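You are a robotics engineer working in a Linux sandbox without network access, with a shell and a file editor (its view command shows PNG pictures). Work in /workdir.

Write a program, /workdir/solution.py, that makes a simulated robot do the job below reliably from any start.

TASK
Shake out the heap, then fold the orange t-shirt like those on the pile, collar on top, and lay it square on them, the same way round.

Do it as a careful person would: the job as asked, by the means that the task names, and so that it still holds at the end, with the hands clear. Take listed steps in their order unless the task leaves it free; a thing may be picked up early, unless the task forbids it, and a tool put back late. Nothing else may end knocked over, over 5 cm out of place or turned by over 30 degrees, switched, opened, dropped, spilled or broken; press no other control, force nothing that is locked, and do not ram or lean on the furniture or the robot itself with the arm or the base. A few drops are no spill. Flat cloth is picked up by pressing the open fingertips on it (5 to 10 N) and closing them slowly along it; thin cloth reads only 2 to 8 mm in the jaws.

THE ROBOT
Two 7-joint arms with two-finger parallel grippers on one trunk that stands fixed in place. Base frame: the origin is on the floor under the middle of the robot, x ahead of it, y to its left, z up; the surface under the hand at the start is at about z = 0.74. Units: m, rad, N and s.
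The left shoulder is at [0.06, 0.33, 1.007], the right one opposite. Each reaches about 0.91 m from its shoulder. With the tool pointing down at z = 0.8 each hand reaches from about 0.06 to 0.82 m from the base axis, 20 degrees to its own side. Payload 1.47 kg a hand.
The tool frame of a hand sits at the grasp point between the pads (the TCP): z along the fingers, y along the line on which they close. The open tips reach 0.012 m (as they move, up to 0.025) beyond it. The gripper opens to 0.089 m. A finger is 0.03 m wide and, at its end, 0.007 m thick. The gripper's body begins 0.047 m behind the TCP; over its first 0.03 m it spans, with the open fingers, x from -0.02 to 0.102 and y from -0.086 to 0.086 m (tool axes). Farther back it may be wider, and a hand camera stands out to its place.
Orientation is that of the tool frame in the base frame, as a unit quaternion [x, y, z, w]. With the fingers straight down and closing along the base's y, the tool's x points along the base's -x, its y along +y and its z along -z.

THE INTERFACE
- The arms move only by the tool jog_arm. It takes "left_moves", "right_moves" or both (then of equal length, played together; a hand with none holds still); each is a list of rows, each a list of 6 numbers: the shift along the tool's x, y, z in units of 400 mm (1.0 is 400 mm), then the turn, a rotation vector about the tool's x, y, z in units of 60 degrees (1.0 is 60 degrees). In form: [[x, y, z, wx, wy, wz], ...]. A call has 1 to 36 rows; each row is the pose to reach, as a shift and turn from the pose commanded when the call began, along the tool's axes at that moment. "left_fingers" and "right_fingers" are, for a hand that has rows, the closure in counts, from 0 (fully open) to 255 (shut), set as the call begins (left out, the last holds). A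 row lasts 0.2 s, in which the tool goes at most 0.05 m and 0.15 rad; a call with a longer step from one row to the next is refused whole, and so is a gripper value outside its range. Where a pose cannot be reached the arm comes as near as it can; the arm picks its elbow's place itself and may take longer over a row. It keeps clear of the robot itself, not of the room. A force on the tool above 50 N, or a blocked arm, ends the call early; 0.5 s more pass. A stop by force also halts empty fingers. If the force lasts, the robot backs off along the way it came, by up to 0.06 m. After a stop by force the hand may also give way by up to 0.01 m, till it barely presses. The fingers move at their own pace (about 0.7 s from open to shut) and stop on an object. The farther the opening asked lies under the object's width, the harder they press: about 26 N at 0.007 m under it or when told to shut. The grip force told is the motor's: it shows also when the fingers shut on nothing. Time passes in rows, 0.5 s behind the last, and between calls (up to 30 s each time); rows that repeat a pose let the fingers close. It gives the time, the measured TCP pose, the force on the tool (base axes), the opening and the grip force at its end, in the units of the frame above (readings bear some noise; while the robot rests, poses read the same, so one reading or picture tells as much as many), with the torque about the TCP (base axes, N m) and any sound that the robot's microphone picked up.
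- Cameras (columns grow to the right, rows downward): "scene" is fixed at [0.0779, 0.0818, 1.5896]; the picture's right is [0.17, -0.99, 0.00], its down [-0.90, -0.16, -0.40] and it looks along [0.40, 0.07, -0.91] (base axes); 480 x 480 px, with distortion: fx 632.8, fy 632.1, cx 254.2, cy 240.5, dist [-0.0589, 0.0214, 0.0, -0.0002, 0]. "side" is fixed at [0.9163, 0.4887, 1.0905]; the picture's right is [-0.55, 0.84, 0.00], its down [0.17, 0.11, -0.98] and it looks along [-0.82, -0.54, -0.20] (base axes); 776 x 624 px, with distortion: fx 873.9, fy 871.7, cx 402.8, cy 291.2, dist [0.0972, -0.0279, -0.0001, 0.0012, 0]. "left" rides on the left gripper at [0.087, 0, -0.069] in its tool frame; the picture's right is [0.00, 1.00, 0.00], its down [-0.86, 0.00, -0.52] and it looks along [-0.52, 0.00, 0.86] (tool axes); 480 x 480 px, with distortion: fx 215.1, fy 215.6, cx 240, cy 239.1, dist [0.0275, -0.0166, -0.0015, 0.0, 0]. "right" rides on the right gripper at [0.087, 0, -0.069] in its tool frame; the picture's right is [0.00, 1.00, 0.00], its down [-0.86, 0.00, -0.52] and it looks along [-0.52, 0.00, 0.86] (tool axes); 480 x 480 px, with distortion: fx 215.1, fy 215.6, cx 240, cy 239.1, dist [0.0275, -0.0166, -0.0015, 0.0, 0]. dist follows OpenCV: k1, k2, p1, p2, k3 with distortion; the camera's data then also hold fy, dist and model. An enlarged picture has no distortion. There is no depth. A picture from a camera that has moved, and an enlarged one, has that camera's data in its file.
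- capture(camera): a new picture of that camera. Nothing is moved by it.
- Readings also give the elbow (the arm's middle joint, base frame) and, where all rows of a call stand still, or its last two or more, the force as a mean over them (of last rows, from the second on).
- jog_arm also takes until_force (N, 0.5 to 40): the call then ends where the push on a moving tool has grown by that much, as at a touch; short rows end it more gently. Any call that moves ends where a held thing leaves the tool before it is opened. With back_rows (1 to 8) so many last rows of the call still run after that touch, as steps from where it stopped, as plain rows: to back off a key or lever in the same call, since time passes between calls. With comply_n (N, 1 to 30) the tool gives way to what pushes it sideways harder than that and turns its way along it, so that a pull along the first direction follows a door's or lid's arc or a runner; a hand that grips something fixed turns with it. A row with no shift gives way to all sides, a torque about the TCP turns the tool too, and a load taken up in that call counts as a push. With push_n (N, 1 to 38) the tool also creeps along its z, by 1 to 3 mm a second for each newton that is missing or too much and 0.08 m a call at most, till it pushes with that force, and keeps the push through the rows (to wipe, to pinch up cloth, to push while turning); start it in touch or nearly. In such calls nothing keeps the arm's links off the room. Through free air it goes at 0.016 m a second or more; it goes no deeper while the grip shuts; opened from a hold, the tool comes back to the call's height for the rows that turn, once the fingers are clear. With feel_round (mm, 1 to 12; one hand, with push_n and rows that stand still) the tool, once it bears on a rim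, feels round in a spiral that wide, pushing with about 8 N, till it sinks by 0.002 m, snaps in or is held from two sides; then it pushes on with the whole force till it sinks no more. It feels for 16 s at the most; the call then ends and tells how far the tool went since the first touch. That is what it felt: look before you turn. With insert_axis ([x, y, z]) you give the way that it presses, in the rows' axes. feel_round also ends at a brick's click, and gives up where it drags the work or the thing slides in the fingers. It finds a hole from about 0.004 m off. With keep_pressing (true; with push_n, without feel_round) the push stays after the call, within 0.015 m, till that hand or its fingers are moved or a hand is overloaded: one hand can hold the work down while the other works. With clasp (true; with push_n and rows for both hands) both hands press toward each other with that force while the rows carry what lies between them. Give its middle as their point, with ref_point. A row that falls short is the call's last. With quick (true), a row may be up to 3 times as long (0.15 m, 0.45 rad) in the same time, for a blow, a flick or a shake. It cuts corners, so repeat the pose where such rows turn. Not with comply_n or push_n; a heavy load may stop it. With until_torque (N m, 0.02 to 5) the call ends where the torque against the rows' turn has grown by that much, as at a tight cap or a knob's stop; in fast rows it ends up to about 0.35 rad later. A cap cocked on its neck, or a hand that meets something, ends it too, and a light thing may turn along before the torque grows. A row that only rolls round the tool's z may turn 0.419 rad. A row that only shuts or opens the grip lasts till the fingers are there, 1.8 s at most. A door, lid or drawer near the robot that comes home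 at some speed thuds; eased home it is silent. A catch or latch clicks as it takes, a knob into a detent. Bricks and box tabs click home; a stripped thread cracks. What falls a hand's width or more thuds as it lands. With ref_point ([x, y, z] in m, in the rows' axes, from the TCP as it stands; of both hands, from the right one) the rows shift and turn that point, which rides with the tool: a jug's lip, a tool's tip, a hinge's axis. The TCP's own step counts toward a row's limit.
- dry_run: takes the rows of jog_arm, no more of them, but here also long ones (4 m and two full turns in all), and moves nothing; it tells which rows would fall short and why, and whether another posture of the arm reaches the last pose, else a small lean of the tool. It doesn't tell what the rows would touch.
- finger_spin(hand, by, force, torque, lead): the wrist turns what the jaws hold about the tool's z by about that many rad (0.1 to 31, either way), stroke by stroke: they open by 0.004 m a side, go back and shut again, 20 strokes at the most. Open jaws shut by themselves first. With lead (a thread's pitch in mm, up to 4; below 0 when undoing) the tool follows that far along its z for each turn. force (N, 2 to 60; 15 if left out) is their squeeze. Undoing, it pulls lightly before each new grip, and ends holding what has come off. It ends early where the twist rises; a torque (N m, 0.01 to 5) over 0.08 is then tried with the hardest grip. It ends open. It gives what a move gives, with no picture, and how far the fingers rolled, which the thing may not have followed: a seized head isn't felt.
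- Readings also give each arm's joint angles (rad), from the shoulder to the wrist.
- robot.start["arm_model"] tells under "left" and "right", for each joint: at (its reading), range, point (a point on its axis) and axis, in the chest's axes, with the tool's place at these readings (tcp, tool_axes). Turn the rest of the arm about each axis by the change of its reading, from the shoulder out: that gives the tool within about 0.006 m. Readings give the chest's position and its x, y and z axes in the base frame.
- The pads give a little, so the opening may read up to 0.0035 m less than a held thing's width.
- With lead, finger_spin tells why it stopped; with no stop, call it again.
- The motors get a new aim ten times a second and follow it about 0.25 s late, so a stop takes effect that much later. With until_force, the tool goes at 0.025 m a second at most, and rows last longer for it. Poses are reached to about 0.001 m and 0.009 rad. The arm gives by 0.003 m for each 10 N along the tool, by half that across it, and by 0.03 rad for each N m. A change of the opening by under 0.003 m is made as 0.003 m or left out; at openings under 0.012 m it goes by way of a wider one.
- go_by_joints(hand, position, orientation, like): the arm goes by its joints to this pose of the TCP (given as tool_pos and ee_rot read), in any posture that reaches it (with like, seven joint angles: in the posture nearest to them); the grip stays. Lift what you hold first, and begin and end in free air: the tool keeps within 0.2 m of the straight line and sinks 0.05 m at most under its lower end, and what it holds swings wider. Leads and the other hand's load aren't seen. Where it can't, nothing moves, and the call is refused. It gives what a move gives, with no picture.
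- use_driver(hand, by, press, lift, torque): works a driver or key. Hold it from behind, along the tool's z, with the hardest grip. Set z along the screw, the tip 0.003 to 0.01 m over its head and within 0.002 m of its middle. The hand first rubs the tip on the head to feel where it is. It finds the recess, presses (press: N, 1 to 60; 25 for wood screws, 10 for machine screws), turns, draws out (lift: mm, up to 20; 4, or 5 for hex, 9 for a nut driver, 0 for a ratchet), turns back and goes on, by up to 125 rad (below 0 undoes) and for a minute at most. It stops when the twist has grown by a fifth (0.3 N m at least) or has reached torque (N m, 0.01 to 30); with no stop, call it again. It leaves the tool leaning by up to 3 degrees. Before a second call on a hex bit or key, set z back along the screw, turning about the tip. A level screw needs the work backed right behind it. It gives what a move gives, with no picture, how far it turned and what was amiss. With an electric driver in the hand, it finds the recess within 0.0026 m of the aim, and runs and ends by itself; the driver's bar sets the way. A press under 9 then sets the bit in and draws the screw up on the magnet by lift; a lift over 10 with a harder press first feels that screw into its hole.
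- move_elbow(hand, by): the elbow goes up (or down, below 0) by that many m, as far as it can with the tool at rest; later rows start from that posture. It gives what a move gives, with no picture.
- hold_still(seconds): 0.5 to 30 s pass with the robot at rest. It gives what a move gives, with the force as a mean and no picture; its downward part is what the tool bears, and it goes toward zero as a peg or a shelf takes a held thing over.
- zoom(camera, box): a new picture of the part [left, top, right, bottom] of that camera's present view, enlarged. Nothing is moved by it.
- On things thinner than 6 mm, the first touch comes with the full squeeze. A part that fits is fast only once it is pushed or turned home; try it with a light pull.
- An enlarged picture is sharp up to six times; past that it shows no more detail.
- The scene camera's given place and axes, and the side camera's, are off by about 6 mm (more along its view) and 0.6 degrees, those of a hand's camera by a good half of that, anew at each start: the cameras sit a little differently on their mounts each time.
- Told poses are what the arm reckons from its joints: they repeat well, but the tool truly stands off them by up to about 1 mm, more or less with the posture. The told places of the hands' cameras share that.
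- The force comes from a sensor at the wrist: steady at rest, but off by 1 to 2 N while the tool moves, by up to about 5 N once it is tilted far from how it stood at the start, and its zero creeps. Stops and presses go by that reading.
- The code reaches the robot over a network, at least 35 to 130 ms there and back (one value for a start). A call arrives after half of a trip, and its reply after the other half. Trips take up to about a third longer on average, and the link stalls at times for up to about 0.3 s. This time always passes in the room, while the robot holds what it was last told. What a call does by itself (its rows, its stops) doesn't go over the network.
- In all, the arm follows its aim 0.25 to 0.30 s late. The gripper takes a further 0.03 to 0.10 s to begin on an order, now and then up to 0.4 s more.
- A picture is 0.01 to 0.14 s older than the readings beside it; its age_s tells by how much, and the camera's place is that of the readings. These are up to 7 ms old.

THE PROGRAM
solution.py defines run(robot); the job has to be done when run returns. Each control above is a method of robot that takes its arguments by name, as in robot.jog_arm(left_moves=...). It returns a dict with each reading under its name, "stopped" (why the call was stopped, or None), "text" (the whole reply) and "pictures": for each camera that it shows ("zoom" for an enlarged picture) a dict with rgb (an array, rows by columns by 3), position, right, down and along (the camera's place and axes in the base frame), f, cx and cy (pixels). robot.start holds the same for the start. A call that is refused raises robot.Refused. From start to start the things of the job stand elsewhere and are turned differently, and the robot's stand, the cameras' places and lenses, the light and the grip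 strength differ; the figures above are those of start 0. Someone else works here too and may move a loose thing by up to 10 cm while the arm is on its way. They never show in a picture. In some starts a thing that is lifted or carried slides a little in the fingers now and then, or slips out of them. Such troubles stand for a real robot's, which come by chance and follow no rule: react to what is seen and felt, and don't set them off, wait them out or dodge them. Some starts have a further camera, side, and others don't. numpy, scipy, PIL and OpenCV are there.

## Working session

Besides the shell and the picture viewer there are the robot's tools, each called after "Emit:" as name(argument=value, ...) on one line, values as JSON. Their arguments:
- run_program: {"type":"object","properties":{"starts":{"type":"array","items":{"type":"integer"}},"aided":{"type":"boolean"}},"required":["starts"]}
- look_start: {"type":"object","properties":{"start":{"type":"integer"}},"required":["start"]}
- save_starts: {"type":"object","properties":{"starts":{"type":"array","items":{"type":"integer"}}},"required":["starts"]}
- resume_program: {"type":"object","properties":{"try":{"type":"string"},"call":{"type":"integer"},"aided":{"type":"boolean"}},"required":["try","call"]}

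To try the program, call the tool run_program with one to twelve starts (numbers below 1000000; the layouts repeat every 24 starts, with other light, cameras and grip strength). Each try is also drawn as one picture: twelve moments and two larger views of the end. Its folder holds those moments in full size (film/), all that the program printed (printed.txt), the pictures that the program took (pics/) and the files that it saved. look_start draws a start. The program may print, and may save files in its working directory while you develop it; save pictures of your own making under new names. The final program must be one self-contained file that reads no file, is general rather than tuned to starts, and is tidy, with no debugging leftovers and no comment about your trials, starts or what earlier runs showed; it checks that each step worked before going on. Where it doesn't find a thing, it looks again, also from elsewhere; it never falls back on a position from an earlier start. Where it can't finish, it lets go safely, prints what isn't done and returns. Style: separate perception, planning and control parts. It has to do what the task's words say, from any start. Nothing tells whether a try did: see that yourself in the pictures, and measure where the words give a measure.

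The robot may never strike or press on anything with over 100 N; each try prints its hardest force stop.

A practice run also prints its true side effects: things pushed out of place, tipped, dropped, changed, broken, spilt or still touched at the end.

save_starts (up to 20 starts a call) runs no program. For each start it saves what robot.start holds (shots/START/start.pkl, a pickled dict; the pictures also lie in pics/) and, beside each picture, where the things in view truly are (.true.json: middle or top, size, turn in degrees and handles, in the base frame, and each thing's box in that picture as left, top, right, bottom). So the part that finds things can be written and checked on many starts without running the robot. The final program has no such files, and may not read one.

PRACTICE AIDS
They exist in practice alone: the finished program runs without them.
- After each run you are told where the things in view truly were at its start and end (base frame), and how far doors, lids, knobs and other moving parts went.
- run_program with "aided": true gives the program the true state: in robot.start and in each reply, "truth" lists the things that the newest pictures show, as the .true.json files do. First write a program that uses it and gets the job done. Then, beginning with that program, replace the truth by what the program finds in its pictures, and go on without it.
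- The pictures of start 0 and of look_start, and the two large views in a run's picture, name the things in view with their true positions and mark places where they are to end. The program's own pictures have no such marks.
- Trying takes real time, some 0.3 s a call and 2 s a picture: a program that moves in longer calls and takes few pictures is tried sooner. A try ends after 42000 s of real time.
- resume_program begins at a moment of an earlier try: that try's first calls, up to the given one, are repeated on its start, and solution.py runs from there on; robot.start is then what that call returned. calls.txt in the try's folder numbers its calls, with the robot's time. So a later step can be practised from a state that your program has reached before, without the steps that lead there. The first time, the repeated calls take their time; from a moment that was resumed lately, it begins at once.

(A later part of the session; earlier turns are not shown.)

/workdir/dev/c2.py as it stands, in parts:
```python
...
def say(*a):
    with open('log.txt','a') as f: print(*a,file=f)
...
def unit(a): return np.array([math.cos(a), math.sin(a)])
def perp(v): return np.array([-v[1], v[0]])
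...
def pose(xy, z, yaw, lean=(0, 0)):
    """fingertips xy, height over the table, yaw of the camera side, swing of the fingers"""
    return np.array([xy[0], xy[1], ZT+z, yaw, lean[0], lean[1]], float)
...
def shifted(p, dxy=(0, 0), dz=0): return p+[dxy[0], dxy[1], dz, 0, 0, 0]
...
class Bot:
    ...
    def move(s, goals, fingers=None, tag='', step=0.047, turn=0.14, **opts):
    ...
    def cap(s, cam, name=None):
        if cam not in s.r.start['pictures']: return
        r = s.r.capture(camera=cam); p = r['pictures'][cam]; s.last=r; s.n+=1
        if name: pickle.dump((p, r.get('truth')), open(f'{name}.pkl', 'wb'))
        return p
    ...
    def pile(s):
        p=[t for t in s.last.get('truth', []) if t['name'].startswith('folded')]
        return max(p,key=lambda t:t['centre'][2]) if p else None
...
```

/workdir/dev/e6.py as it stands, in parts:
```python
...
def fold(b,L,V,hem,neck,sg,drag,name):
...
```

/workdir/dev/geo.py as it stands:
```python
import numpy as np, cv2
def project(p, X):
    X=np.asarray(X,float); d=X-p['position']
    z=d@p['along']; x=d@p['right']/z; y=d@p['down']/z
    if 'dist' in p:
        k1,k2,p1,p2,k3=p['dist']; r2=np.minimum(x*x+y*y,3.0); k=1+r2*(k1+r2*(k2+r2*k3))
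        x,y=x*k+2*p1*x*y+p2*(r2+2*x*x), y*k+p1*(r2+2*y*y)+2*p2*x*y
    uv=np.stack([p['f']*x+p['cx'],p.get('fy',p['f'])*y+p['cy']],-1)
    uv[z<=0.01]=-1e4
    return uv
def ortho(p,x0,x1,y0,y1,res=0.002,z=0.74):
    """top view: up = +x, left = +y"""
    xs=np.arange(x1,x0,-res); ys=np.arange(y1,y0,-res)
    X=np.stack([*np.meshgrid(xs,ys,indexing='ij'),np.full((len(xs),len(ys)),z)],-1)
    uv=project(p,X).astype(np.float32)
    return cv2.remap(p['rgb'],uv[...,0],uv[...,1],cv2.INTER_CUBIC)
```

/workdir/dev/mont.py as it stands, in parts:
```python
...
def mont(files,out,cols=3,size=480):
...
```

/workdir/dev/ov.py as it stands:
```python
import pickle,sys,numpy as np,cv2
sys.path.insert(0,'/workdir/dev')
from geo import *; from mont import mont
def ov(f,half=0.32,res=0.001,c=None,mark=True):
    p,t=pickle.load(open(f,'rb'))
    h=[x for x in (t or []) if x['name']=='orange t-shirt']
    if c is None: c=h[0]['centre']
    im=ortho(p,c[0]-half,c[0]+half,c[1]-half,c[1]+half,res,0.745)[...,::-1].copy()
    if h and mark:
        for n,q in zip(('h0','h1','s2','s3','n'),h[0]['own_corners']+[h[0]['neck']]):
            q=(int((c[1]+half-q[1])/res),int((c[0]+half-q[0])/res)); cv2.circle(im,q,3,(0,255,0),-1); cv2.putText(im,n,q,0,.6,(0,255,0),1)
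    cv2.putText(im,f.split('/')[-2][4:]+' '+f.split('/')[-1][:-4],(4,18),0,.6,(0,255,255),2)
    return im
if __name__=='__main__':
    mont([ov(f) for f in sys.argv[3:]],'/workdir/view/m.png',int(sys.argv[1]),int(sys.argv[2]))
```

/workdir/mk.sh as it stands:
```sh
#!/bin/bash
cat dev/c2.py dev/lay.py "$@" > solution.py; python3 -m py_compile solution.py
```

Emit:
run_program(starts=[0,13,16,4,7,22,14,9,6,19,43,67], aided=true)

```text
start 0: the program ran to its end; ended at 13 s after 6 calls; force stops 0; side effects: fair tee is still touched; picture: runs/010_start0/film.png
truly, at the start (base frame, m): orange t-shirt middle [0.394, 0.091, 0.772], its own corners (two of the hem, then the upper outer ends) [[0.414, 0.014, 0.741], [0.392, 0.084, 0.741], [0.482, 0.158, 0.741], [0.329, 0.023, 0.741]], the middle of its top edge [0.401, 0.178, 0.745], 21% lying open; folded orange t-shirt middle [0.497, -0.347, 0.783], turned -79.0 degrees; folded orange t-shirt middle [0.495, -0.351, 0.762], turned -80.0 degrees
truly, at the end (base frame, m): orange t-shirt middle [0.397, 0.093, 0.77], its own corners (two of the hem, then the upper outer ends) [[0.414, 0.014, 0.741], [0.394, 0.085, 0.741], [0.482, 0.16, 0.74], [0.329, 0.023, 0.741]], the middle of its top edge [0.401, 0.179, 0.745], 20% lying open; pile board middle [0.492, -0.351, 0.746], turned -80.0 degrees; folded orange t-shirt middle [0.497, -0.347, 0.783], turned -79.0 degrees; folded orange t-shirt middle [0.495, -0.351, 0.762], turned -80.0 degrees

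start 13: the program ran to its end; ended at 185 s after 81 calls; force stops 0; side effects: none; picture: runs/010_start13/film.png
truly, at the start (base frame, m): orange t-shirt middle [0.509, -0.079, 0.772], its own corners (two of the hem, then the upper outer ends) [[0.543, -0.151, 0.741], [0.508, -0.086, 0.741], [0.582, 0.004, 0.741], [0.458, -0.158, 0.741]], the middle of its top edge [0.499, 0.007, 0.745], 20% lying open; folded orange t-shirt middle [0.551, -0.483, 0.783], turned -114.0 degrees; folded orange t-shirt middle [0.547, -0.485, 0.762], turned -115.0 degrees; pile board middle [0.544, -0.483, 0.746], turned -114.0 degrees
truly, at the end (base frame, m): orange t-shirt middle [0.546, -0.48, 0.811], its own corners (two of the hem, then the upper outer ends) [[0.655, -0.449, 0.797], [0.618, -0.571, 0.795], [0.581, -0.537, 0.821], [0.635, -0.437, 0.798]], the middle of its top edge [0.621, -0.509, 0.801], 29% lying open; folded orange t-shirt middle [0.55, -0.483, 0.783], turned -114.0 degrees; folded orange t-shirt middle [0.547, -0.485, 0.762], turned -115.0 degrees; pile board middle [0.544, -0.483, 0.746], turned -114.0 degrees

start 16: the program ran to its end; ended at 172 s after 79 calls; force stops 0; side effects: none; picture: runs/010_start16/film.png
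truly, at the start (base frame, m): orange t-shirt middle [0.475, 0.053, 0.772], its own corners (two of the hem, then the upper outer ends) [[0.483, -0.026, 0.741], [0.471, 0.046, 0.741], [0.571, 0.106, 0.741], [0.4, -0.006, 0.741]], the middle of its top edge [0.494, 0.137, 0.745], 21% lying open; folded orange t-shirt middle [0.497, -0.404, 0.783], turned -75.0 degrees; folded orange t-shirt middle [0.496, -0.408, 0.762], turned -76.0 degrees; pile board middle [0.493, -0.408, 0.746], turned -76.0 degrees
truly, at the end (base frame, m): orange t-shirt middle [0.469, -0.403, 0.811], its own corners (two of the hem, then the upper outer ends) [[0.545, -0.329, 0.805], [0.585, -0.419, 0.795], [0.525, -0.389, 0.83], [0.466, -0.294, 0.762]], the middle of its top edge [0.536, -0.398, 0.804], 27% lying open; folded orange t-shirt middle [0.497, -0.404, 0.783], turned -75.0 degrees; folded orange t-shirt middle [0.496, -0.408, 0.762], turned -76.0 degrees; pile board middle [0.493, -0.408, 0.746], turned -76.0 degrees

start 4: the program ran to its end; ended at 35 s after 12 calls; force stops 0; side effects: fair tee on the floor; picture: runs/010_start4/film.png
truly, at the start (base frame, m): orange t-shirt middle [0.378, -0.086, 0.772], its own corners (two of the hem, then the upper outer ends) [[0.394, -0.164, 0.741], [0.376, -0.094, 0.741], [0.469, -0.023, 0.741], [0.31, -0.152, 0.741]], the middle of its top edge [0.388, 0.0, 0.745], 20% lying open; folded orange t-shirt middle [0.415, -0.535, 0.783], turned -74.0 degrees
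truly, at the end (base frame, m): orange t-shirt middle [0.269, 0.185, 0.029], its own corners (two of the hem, then the upper outer ends) [[0.32, 0.184, 0.001], [0.245, 0.214, 0.012], [0.323, 0.256, 0.009], [0.222, 0.153, 0.001]], the middle of its top edge [0.32, 0.243, 0.002], 16% lying open

start 7: the program ran to its end; ended at 15 s after 6 calls; force stops 0; side effects: fair tee is still touched; picture: runs/010_start7/film.png
truly, at the start (base frame, m): orange t-shirt middle [0.434, -0.052, 0.772], its own corners (two of the hem, then the upper outer ends) [[0.406, -0.126, 0.741], [0.428, -0.056, 0.741], [0.544, -0.047, 0.741], [0.341, -0.07, 0.741]], the middle of its top edge [0.488, 0.016, 0.745], 20% lying open; folded orange t-shirt middle [0.435, -0.423, 0.783], turned -100.0 degrees; folded orange t-shirt middle [0.432, -0.425, 0.762], turned -101.0 degrees; pile board middle [0.429, -0.424, 0.746], turned -100.0 degrees
truly, at the end (base frame, m): orange t-shirt middle [0.474, 0.102, 0.863], its own corners (two of the hem, then the upper outer ends) [[0.459, 0.025, 0.743], [0.443, 0.163, 0.798], [0.488, 0.117, 1.095], [0.4, 0.001, 0.741]], the middle of its top edge [0.464, 0.164, 0.86], 16% lying open; folded orange t-shirt middle [0.435, -0.423, 0.783], turned -100.0 degrees; folded orange t-shirt middle [0.432, -0.425, 0.762], turned -101.0 degrees; pile board middle [0.429, -0.424, 0.746], turned -100.0 degrees

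start 22: the program ran to its end; ended at 11 s after 4 calls; force stops 0; side effects: fair tee is still touched; picture: runs/010_start22/film.png
truly, at the start (base frame, m): orange t-shirt middle [0.623, -0.131, 0.772], its own corners (two of the hem, then the upper outer ends) [[0.62, -0.21, 0.741], [0.619, -0.138, 0.741], [0.726, -0.092, 0.741], [0.541, -0.178, 0.741]], the middle of its top edge [0.654, -0.05, 0.745], 20% lying open; folded orange t-shirt middle [0.63, -0.511, 0.783], turned -98.0 degrees
truly, at the end (base frame, m): orange t-shirt middle [0.626, -0.13, 0.77], its own corners (two of the hem, then the upper outer ends) [[0.62, -0.21, 0.741], [0.62, -0.137, 0.741], [0.726, -0.077, 0.741], [0.542, -0.178, 0.741]], the middle of its top edge [0.654, -0.048, 0.745], 21% lying open; pile board middle [0.624, -0.513, 0.746], turned -99.0 degrees; folded orange t-shirt middle [0.63, -0.511, 0.783], turned -98.0 degrees; folded orange t-shirt middle [0.627, -0.514, 0.762], turned -100.0 degrees

start 14: the program ran to its end; ended at 180 s after 81 calls; force stops 0; side effects: none; picture: runs/010_start14/film.png
truly, at the start (base frame, m): orange t-shirt middle [0.463, -0.087, 0.772], its own corners (two of the hem, then the upper outer ends) [[0.448, -0.165, 0.741], [0.458, -0.093, 0.741], [0.57, -0.062, 0.741], [0.375, -0.122, 0.741]], the middle of its top edge [0.504, -0.011, 0.745], 21% lying open; folded orange t-shirt middle [0.509, -0.467, 0.783], turned -107.0 degrees; folded orange t-shirt middle [0.505, -0.469, 0.762], turned -108.0 degrees; pile board middle [0.503, -0.468, 0.746], turned -108.0 degrees
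truly, at the end (base frame, m): orange t-shirt middle [0.505, -0.466, 0.814], its own corners (two of the hem, then the upper outer ends) [[0.629, -0.432, 0.803], [0.584, -0.531, 0.806], [0.543, -0.554, 0.801], [0.544, -0.44, 0.824]], the middle of its top edge [0.569, -0.496, 0.807], 27% lying open; folded orange t-shirt middle [0.509, -0.467, 0.783], turned -107.0 degrees; folded orange t-shirt middle [0.505, -0.469, 0.762], turned -108.0 degrees; pile board middle [0.503, -0.468, 0.746], turned -108.0 degrees

start 9: the program ran to its end; ended at 12 s after 5 calls; force stops 0; side effects: fair tee is still touched; picture: runs/010_start9/film.png
truly, at the start (base frame, m): orange t-shirt middle [0.424, 0.049, 0.772], its own corners (two of the hem, then the upper outer ends) [[0.441, -0.028, 0.741], [0.422, 0.042, 0.741], [0.514, 0.113, 0.741], [0.357, -0.016, 0.741]], the middle of its top edge [0.434, 0.136, 0.745], 21% lying open; folded orange t-shirt middle [0.494, -0.485, 0.783], turned -93.0 degrees
truly, at the end (base frame, m): orange t-shirt middle [0.467, 0.221, 0.902], its own corners (two of the hem, then the upper outer ends) [[0.469, 0.248, 0.699], [0.453, 0.287, 0.858], [0.484, 0.184, 1.135], [0.416, 0.164, 0.744]], the middle of its top edge [0.475, 0.277, 0.922], 13% lying open

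start 6: the program ran to its end; ended at 207 s after 86 calls; force stops 0; side effects: none; picture: runs/010_start6/film.png
truly, at the start (base frame, m): orange t-shirt middle [0.545, -0.043, 0.772], its own corners (two of the hem, then the upper outer ends) [[0.521, -0.118, 0.741], [0.54, -0.048, 0.741], [0.655, -0.033, 0.741], [0.454, -0.066, 0.741]], the middle of its top edge [0.597, 0.027, 0.745], 20% lying open; folded orange t-shirt middle [0.578, -0.485, 0.783], turned -92.0 degrees; folded orange t-shirt middle [0.575, -0.488, 0.762], turned -94.0 degrees; pile board middle [0.572, -0.488, 0.746], turned -93.0 degrees
truly, at the end (base frame, m): orange t-shirt middle [0.596, -0.487, 0.81], its own corners (two of the hem, then the upper outer ends) [[0.724, -0.402, 0.771], [0.714, -0.551, 0.774], [0.667, -0.585, 0.789], [0.667, -0.393, 0.777]], the middle of its top edge [0.656, -0.497, 0.821], 30% lying open; folded orange t-shirt middle [0.578, -0.485, 0.783], turned -92.0 degrees; folded orange t-shirt middle [0.575, -0.488, 0.762], turned -94.0 degrees; pile board middle [0.572, -0.488, 0.746], turned -93.0 degrees

start 19: the program ran to its end; ended at 445 s after 187 calls; force stops 0; side effects: none; picture: runs/010_start19/film.png
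truly, at the start (base frame, m): orange t-shirt middle [0.601, 0.385, 0.772], its own corners (two of the hem, then the upper outer ends) [[0.622, 0.308, 0.741], [0.599, 0.378, 0.741], [0.688, 0.453, 0.741], [0.537, 0.316, 0.741]], the middle of its top edge [0.607, 0.472, 0.745], 20% lying open; folded orange t-shirt middle [0.622, -0.086, 0.783], turned -74.0 degrees; folded orange t-shirt middle [0.62, -0.09, 0.762], turned -75.0 degrees; pile board middle [0.617, -0.09, 0.746], turned -75.0 degrees
truly, at the end (base frame, m): orange t-shirt middle [0.601, 0.385, 0.772], its own corners (two of the hem, then the upper outer ends) [[0.622, 0.308, 0.741], [0.599, 0.378, 0.741], [0.688, 0.453, 0.741], [0.537, 0.316, 0.741]], the middle of its top edge [0.607, 0.472, 0.745], 20% lying open; folded orange t-shirt middle [0.622, -0.086, 0.783], turned -74.0 degrees

start 43: the program ran to its end; ended at 588 s after 255 calls; force stops 0; side effects: none; picture: runs/010_start43/film.png
truly, at the start (base frame, m): orange t-shirt middle [0.601, 0.385, 0.772], its own corners (two of the hem, then the upper outer ends) [[0.622, 0.308, 0.741], [0.599, 0.378, 0.741], [0.688, 0.453, 0.741], [0.537, 0.316, 0.741]], the middle of its top edge [0.607, 0.472, 0.745], 20% lying open; folded orange t-shirt middle [0.622, -0.086, 0.783], turned -74.0 degrees; folded orange t-shirt middle [0.62, -0.09, 0.762], turned -75.0 degrees; pile board middle [0.617, -0.09, 0.746], turned -75.0 degrees
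truly, at the end (base frame, m): orange t-shirt middle [0.601, 0.385, 0.772], its own corners (two of the hem, then the upper outer ends) [[0.622, 0.308, 0.741], [0.599, 0.378, 0.741], [0.688, 0.453, 0.741], [0.537, 0.316, 0.741]], the middle of its top edge [0.607, 0.472, 0.745], 20% lying open; folded orange t-shirt middle [0.622, -0.086, 0.783], turned -74.0 degrees

start 67: the program ran to its end; ended at 589 s after 256 calls; force stops 0; side effects: none; picture: runs/010_start67/film.png
truly, at the start (base frame, m): orange t-shirt middle [0.601, 0.385, 0.772], its own corners (two of the hem, then the upper outer ends) [[0.622, 0.308, 0.741], [0.599, 0.378, 0.741], [0.688, 0.453, 0.741], [0.537, 0.316, 0.741]], the middle of its top edge [0.607, 0.472, 0.745], 20% lying open; folded orange t-shirt middle [0.622, -0.086, 0.783], turned -74.0 degrees; folded orange t-shirt middle [0.62, -0.09, 0.762], turned -75.0 degrees; pile board middle [0.617, -0.09, 0.746], turned -75.0 degrees
truly, at the end (base frame, m): orange t-shirt middle [0.601, 0.385, 0.772], its own corners (two of the hem, then the upper outer ends) [[0.622, 0.308, 0.741], [0.599, 0.378, 0.741], [0.688, 0.453, 0.741], [0.537, 0.316, 0.741]], the middle of its top edge [0.607, 0.472, 0.745], 20% lying open; folded orange t-shirt middle [0.622, -0.086, 0.783], turned -74.0 degrees
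```

```bash
cd /workdir; cat > dev/lg.sh <<'E'
#!/bin/bash
# compact log: drop joint angles
sed -E 's/ q\([^)]*\)//g; s/\(1 is at the shoulder\)//; s/\|[0-9]+s\]/]/' | cut -c1-${1:-200}
E
chmod +x dev/lg.sh; cat runs/010_start{19,43,67}/log.txt | grep -E "==|!!|refused|stopped|TROUBLE" | dev/lg.sh 240 | tr '\n' ' '; echo; for s in 0 22 9 7 4; do echo == $s; tail -n 4 runs/010_start$s/log.txt | dev/lg.sh 250; done; python3 dev/ov.py 4 320 runs/010_start{13,16,14,6}/s4.pkl runs/010_start{13,16,14,6}/s5.pkl runs/010_start{13,16,14,6}/s6.pkl
```

```text
== layout 1 == layout 21 == layout 19 == layout 17 == layout 11 == layout 5 == layout 2 == layout 20 == layout 18 == layout 10 == layout 15 
== 0
#4 [10.1] pinch down l:(0.479 0.162 0.740) F(-0.6 0.4 5.5) g40.7 r:(0.314 0.025 0.746) F(-0.5 -0.7 2.5) g40.3 
#5 [11.0] pinch fix l:(0.479 0.162 0.740) F(-0.4 0.3 5.8) g40.7 r:(0.314 0.025 0.745) F(-1.2 -0.4 5.3) g40.3 
#6 [13.2] pinch shut l:(0.479 0.162 0.740) F(-0.4 -1.0 7.0) g3.2 r:(0.314 0.025 0.745) F(-2.6 -1.8 10.3) g0.0 
TROUBLE empty
== 22
#2 [7.3] pinch over l:(0.724 -0.087 0.877) F(0.0 0.1 -0.4) g40.4 r:(0.527 -0.172 0.878) F(-0.3 -0.4 0.3) g40.4 
#3 [8.7] pinch down l:(0.724 -0.087 0.745) F(0.7 -0.7 3.0) g40.4 r:(0.527 -0.172 0.746) F(-2.1 -1.1 3.8) g40.4 
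#4 [10.9] pinch shut l:(0.724 -0.087 0.745) F(-0.2 -0.6 3.3) g2.8 r:(0.527 -0.172 0.746) F(-1.8 -1.6 6.4) g0.0 
TROUBLE empty
== 9
#3 [8.2] pinch down l:(0.511 0.117 0.740) F(-1.2 -0.1 5.9) g40.3 r:(0.342 -0.014 0.746) F(-1.0 -0.4 3.4) g40.0 
#4 [9.6] pinch shut l:(0.511 0.117 0.740) F(-0.4 -1.5 6.7) g3.2 r:(0.342 -0.014 0.746) F(-1.5 -0.4 5.2) g1.2 
#5 [12.5] up l:(0.480 0.180 1.140) F(-0.1 0.1 -0.7) g3.2 r:(0.480 -0.220 1.140) F(-0.4 -0.3 -0.1) g0.0 stopped in row 11 (right hand): the held thing left the tool; the commanded pose is now the measured one
TROUBLE up
== 7
#4 [9.8] pinch fix l:(0.543 -0.042 0.740) F(0.0 0.0 5.3) g40.4 r:(0.330 -0.060 0.744) F(-1.4 -0.7 7.3) g40.4 
#5 [12.0] pinch shut l:(0.543 -0.042 0.740) F(-0.8 -0.8 5.2) g3.2 r:(0.330 -0.060 0.744) F(-2.2 -0.5 8.8) g1.2 
#6 [15.0] up l:(0.488 0.116 1.098) F(0.0 0.2 -0.2) g3.2 r:(0.460 -0.233 1.098) F(-0.2 0.0 -0.8) g0.0 stopped in row 12 (right hand): the held thing left the tool; the commanded pose is now the measured one
TROUBLE up
== 4
#10 [31.5] look l:(0.360 -0.070 1.090) F(0.0 0.0 0.1) g88.5 r:(0.420 -0.470 1.040) F(0.0 -0.1 -0.2) g30.0 
   TRUTH s1 [0.269, 0.185, 0.029] [[0.32, 0.184, 0.001], [0.245, 0.214, 0.012], [0.323, 0.256, 0.009], [0.222, 0.153, 0.001]] neck [0.32, 0.243, 0.002] open 0.16 top 0.094
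#12 [34.8] pinch over l:(0.276 0.154 0.850) F(0.2 1.5 1.2) g31.9 r:(0.309 0.072 0.849) F(-0.1 -1.7 -1.3) g32.8  !!right(row 13: the arm would meet the other arm; short by 0.02 m and 0.035 rad)
TROUBLE pinch over
```

View /workdir/view/m.png

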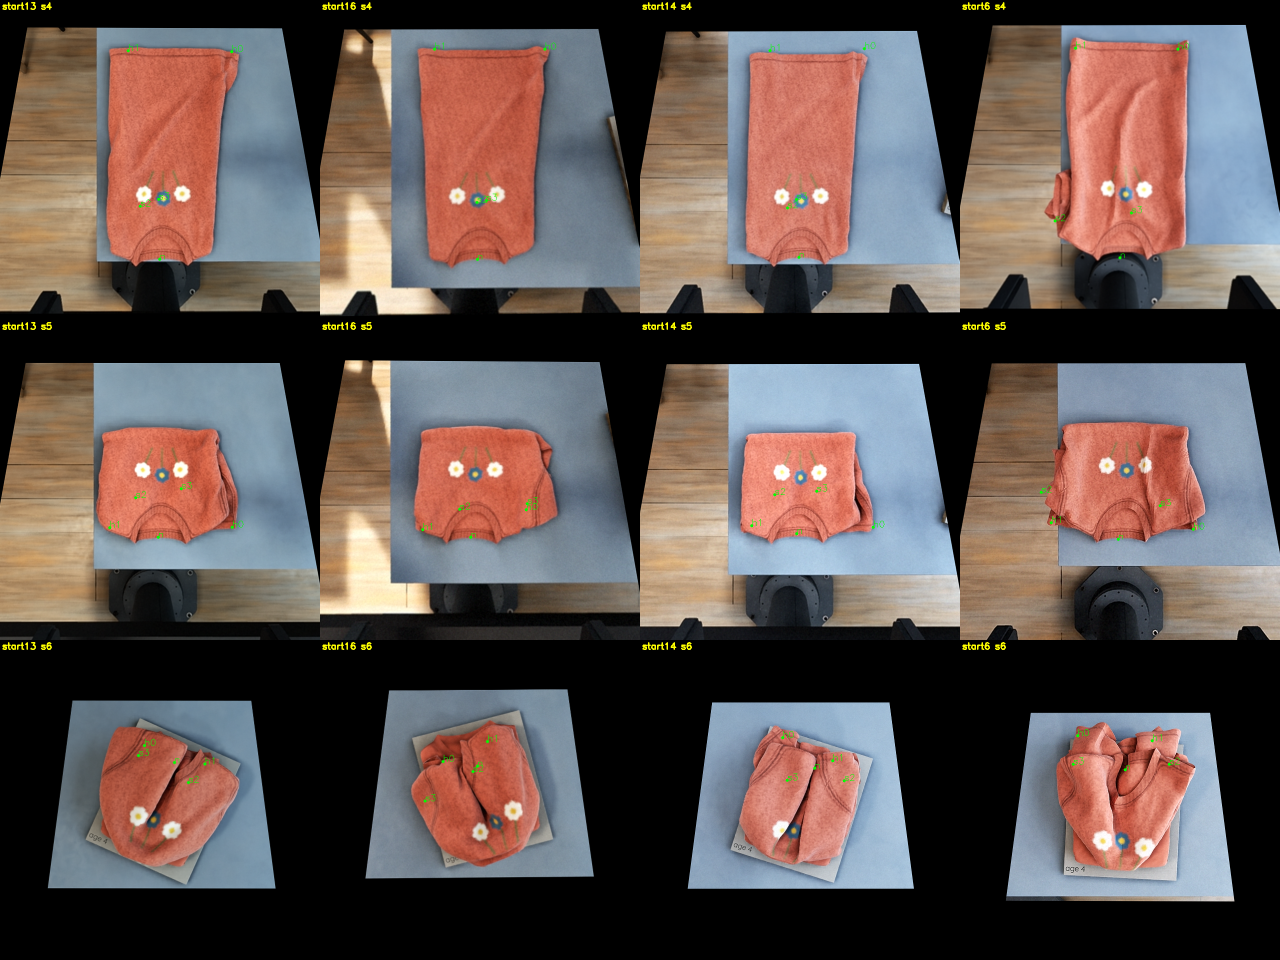

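```bash
cd /workdir
cat > dev/pk.py <<'E'
import sys,pickle,cv2
sys.path.insert(0,'/workdir/dev'); from mont import mont
ims=[]
for f in sys.argv[3:]:
    p,t=pickle.load(open(f,'rb')); im=p['rgb'][...,::-1].copy(); cv2.putText(im,f.split('/')[-2][4:]+' '+f.split('/')[-1][:-4],(4,22),0,.8,(0,255,255),2); ims.append(im)
mont(ims,'/workdir/view/m.png',int(sys.argv[1]),int(sys.argv[2]))
E
python3 dev/pk.py 4 320 runs/010_start{13,16,14,6}/hang5.pkl runs/010_start{13,16,14,6}/hang6.pkl runs/010_start{13,16,14,6}/s3.pkl; grep -E "far hand|TRUTH s[2345]" runs/010_start{13,14}/log.txt | cut -c15-200
```

```text
13/log.txt:   TRUTH s2 [0.504, -0.052, 0.746] [[0.729, -0.196, 0.742], [0.729, 0.085, 0.743], [0.431, 0.117, 0.741], [0.427, -0.219, 0.749]] neck [0.299, -0.045, 0.742] open 0.88 top 0.7
13/log.txt:far hand right
13/log.txt:   TRUTH s3 [0.507, -0.009, 0.747] [[0.741, -0.126, 0.742], [0.725, 0.067, 0.742], [0.41, 0.034, 0.741], [0.43, -0.209, 0.75]] neck [0.307, 0.01, 0.742] open 0.76 top 0.767
13/log.txt:far hand left
13/log.txt:   TRUTH s4 [0.505, -0.013, 0.747] [[0.721, -0.157, 0.742], [0.723, 0.051, 0.742], [0.412, 0.026, 0.741], [0.426, -0.01, 0.744]] neck [0.307, -0.012, 0.742] open 0.63 top 0.76
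13/log.txt:   TRUTH s5 [0.479, -0.019, 0.752] [[0.384, -0.164, 0.752], [0.383, 0.081, 0.751], [0.443, 0.03, 0.746], [0.461, -0.061, 0.75]] neck [0.364, -0.015, 0.742] open 0.37 top 0.784
14/log.txt:   TRUTH s2 [0.507, -0.067, 0.745] [[0.737, -0.213, 0.742], [0.724, 0.081, 0.744], [0.445, 0.091, 0.741], [0.428, -0.228, 0.749]] neck [0.305, -0.063, 0.742] open 0.89 top 0.7
14/log.txt:far hand right
14/log.txt:   TRUTH s3 [0.511, -0.025, 0.746] [[0.747, -0.141, 0.742], [0.727, 0.053, 0.742], [0.41, 0.003, 0.741], [0.438, -0.213, 0.75]] neck [0.313, -0.005, 0.742] open 0.76 top 0.761
14/log.txt:far hand left
14/log.txt:   TRUTH s4 [0.51, -0.031, 0.747] [[0.733, -0.16, 0.742], [0.729, 0.029, 0.742], [0.414, -0.006, 0.741], [0.431, -0.024, 0.75]] neck [0.315, -0.029, 0.742] open 0.61 top 0.762
14/log.txt:   TRUTH s5 [0.489, -0.03, 0.752] [[0.394, -0.176, 0.742], [0.397, 0.067, 0.762], [0.459, 0.021, 0.745], [0.466, -0.063, 0.749]] neck [0.381, -0.023, 0.744] open 0.35 top 0.78
```

View /workdir/view/m.png

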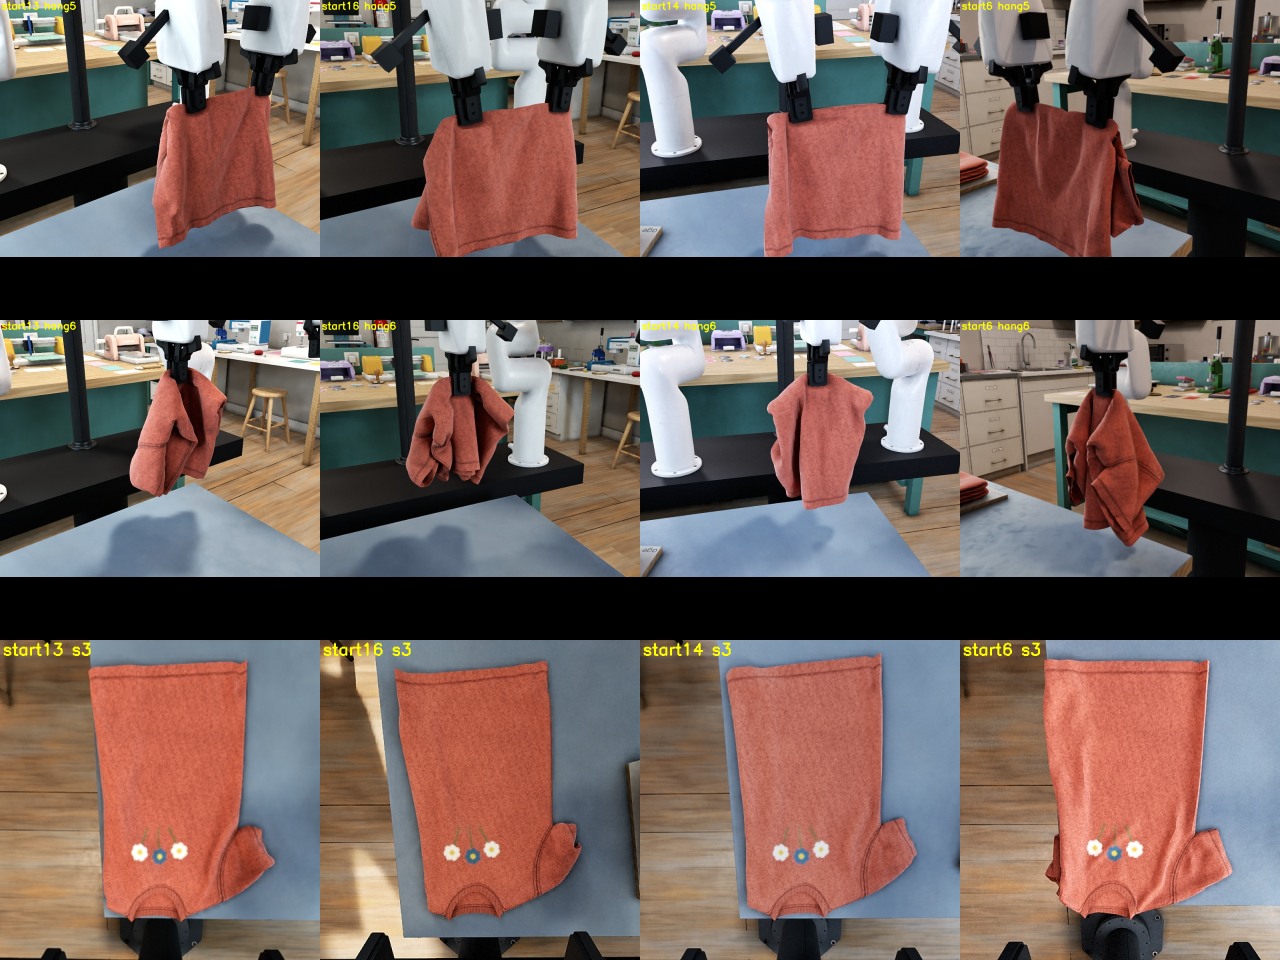

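```bash
cd /workdir && python3 dev/ov.py 4 320 runs/010_start{13,16,14,6}/s1.pkl runs/010_start{13,16,14,6}/s2.pkl runs/010_start{13,16,14,6}/s3.pkl; grep -A28 "TRUTH s2" runs/010_start14/log.txt | dev/lg.sh 150 | grep -vE "over|ready|grip|look"
```

```text
   TRUTH s2 [0.507, -0.067, 0.745] [[0.737, -0.213, 0.742], [0.724, 0.081, 0.744], [0.445, 0.091, 0.741], [0.428, -0.228, 0.749]] neck [0.305, -0.063,
L 0.42551057566175715
far hand right
#25 [57.9] pinch down l:(0.366 0.031 0.740) F(-1.5 1.0 9.0) g40.8 r:(0.579 -0.272 0.940) F(0.2 0.4 -0.2) g42.0 
#26 [63.7] pinch shut l:(0.366 0.031 0.740) F(0.1 0.5 9.9) g4.4 r:(0.579 -0.272 0.940) F(0.0 0.3 0.0) g42.0 
#27 [65.1] roll l:(0.366 0.031 0.752) F(0.0 -0.3 0.3) g4.4 r:(0.579 -0.272 0.940) F(0.0 0.2 -0.2) g42.0 
#29 [69.6] pinch down l:(0.366 0.031 0.752) F(-0.2 -0.2 0.2) g4.4 r:(0.699 0.028 0.742) F(0.5 0.4 1.4) g39.3 
#30 [70.4] pinch fix l:(0.366 0.031 0.752) F(-0.2 -0.3 0.3) g4.4 r:(0.699 0.028 0.740) F(0.2 0.2 3.1) g39.3 
#31 [72.6] pinch shut l:(0.366 0.031 0.752) F(-0.2 -0.3 0.2) g4.4 r:(0.699 0.028 0.740) F(0.0 -0.2 3.8) g3.2 
#32 [77.0] fold l:(0.364 0.080 0.760) F(0.0 -0.6 0.1) g4.4 r:(0.702 0.078 0.760) F(0.1 0.2 -0.2) g3.2 
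   TRUTH  [0.512, -0.026, 0.747] [[0.746, -0.144, 0.742], [0.728, 0.052, 0.742], [0.41, 0.003, 0.741], [0.438, -0.213, 0.75]] neck [0.313, -0.005, 0.7
#33 [78.0] down l:(0.364 0.080 0.760) F(-0.1 -0.5 0.0) g4.4 r:(0.700 0.080 0.748) F(-0.2 0.3 1.6) g3.2 
#35 [83.0] off l:(0.364 0.080 0.760) F(-0.2 -0.4 0.1) g4.4 r:(0.579 -0.272 0.940) F(0.0 0.0 -0.4) g20.4 
#36 [83.8] down l:(0.366 0.082 0.753) F(-0.1 0.0 0.4) g4.4 r:(0.579 -0.272 0.940) F(0.2 0.2 -0.1) g20.4 
#38 [86.0] off l:(0.366 0.117 0.821) F(-0.2 -0.3 0.3) g20.4 r:(0.579 -0.272 0.940) F(0.1 0.1 0.0) g20.4 
   TRUTH s3 [0.511, -0.025, 0.746] [[0.747, -0.141, 0.742], [0.727, 0.053, 0.742], [0.41, 0.003, 0.741], [0.438, -0.213, 0.75]] neck [0.313, -0.005, 0
far hand left
#43 [94.6] pinch down l:(0.578 0.190 0.940) F(0.2 0.0 -0.1) g88.8 r:(0.365 -0.108 0.740) F(-0.1 0.0 5.9) g40.4 
#44 [97.0] pinch shut l:(0.578 0.190 0.940) F(0.1 0.0 0.0) g88.8 r:(0.365 -0.108 0.740) F(0.2 0.7 7.4) g3.6 
#45 [98.4] roll l:(0.578 0.190 0.940) F(-0.2 0.0 0.1) g88.8 r:(0.365 -0.108 0.752) F(0.3 0.5 -0.1) g3.6 
```

View /workdir/view/m.png

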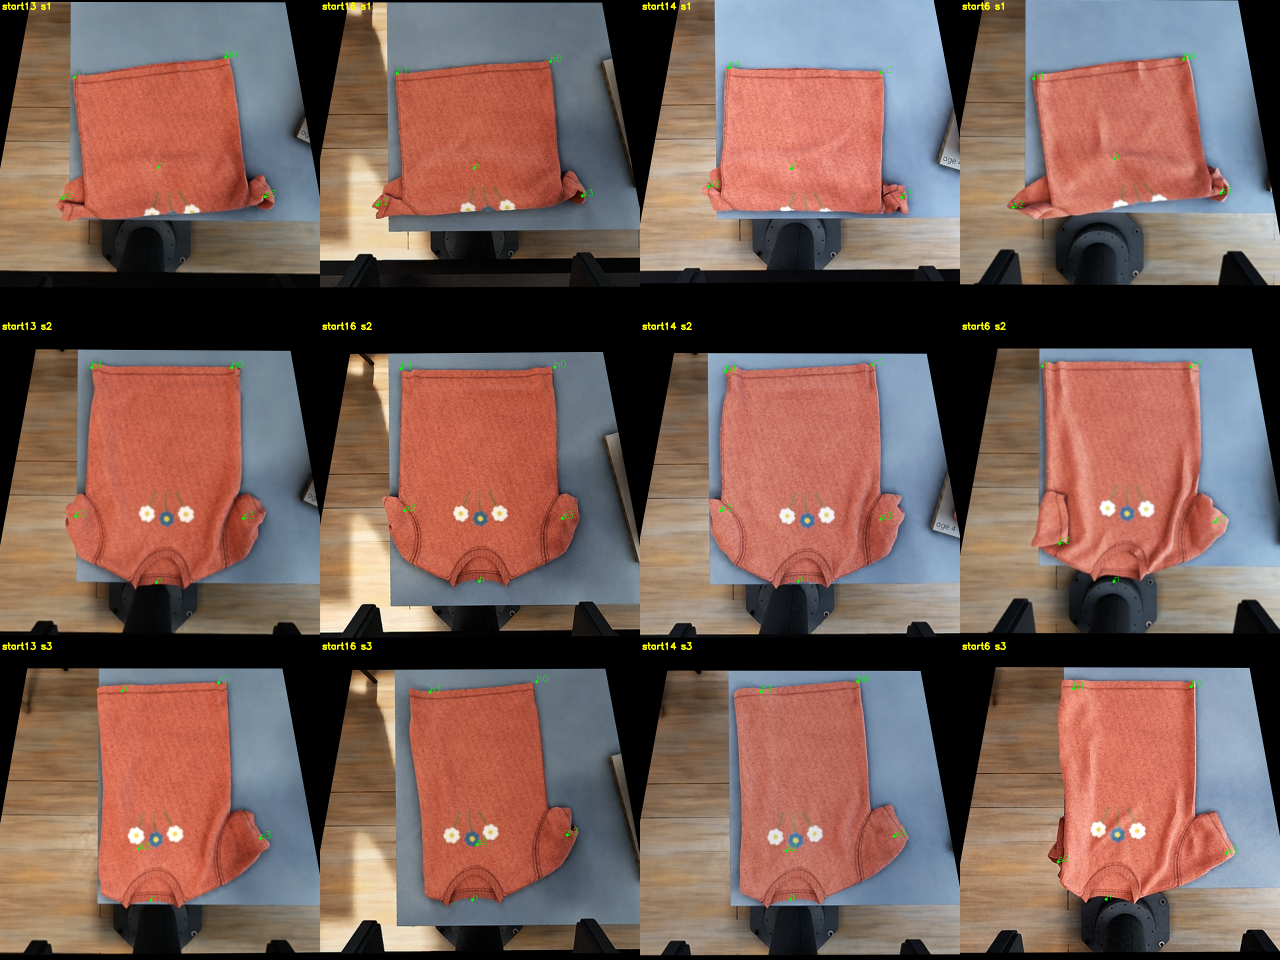

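```bash
cd /workdir
cat > dev/r11.py <<'E'
def run(robot):
    b=Bot(robot); p=b.pile(); c=np.array(p['centre'][:2]); a=math.radians(p['yaw']+90); u=unit(a); v=perp(u)
    def P(s,z,yaw): return pose(c+v*s,z-.012,yaw)
    b.move({'left':pose([.4,.4],.3,0),'right':[shifted(b.cmd['right'],dz=.05),P(-.15,.15,a-math.pi/2),P(-.15,.004,a-math.pi/2)]},{'right':.089},'go')
    for s in (-.11,-.08,-.04,0.0):
        b.move({'right':P(s,.004,a-math.pi/2)},None,'push',step=.02); b.cap('right'); say([ (t['name'],t['centre'],t.get('yaw')) for t in b.last['truth']])
    b.move({'right':[P(-.03,.004,a-math.pi/2),P(-.03,.2,a-math.pi/2),pose(c+v*.12-[.1,0],.32,0,(.28,0))]},None,'up')
    b.cap('right'); say([ (t['name'],t['centre'],t.get('yaw')) for t in b.last['truth']])
E
./mk.sh dev/r11.py
```

```text
(no output)
```

Emit:
run_program(starts=[14], aided=true)

```text
start 14: the program ran to its end; ended at 23 s after 12 calls; force stops 0; side effects: tee board was pushed out of place; picture: runs/011_start14/film.png
truly, at the start (base frame, m): orange t-shirt middle [0.463, -0.087, 0.772], its own corners (two of the hem, then the upper outer ends) [[0.448, -0.165, 0.741], [0.458, -0.093, 0.741], [0.57, -0.062, 0.741], [0.375, -0.122, 0.741]], the middle of its top edge [0.504, -0.011, 0.745], 21% lying open; folded orange t-shirt middle [0.509, -0.467, 0.783], turned -107.0 degrees; folded orange t-shirt middle [0.505, -0.469, 0.762], turned -108.0 degrees; pile board middle [0.503, -0.468, 0.746], turned -108.0 degrees
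truly, at the end (base frame, m): orange t-shirt middle [0.463, -0.087, 0.772], its own corners (two of the hem, then the upper outer ends) [[0.448, -0.165, 0.741], [0.458, -0.093, 0.741], [0.57, -0.062, 0.741], [0.375, -0.122, 0.741]], the middle of its top edge [0.504, -0.011, 0.745], 21% lying open; folded orange t-shirt middle [0.545, -0.346, 0.783], turned -107.0 degrees; folded orange t-shirt middle [0.542, -0.348, 0.762], turned -108.0 degrees; pile board middle [0.539, -0.346, 0.746], turned -107.0 degrees
```

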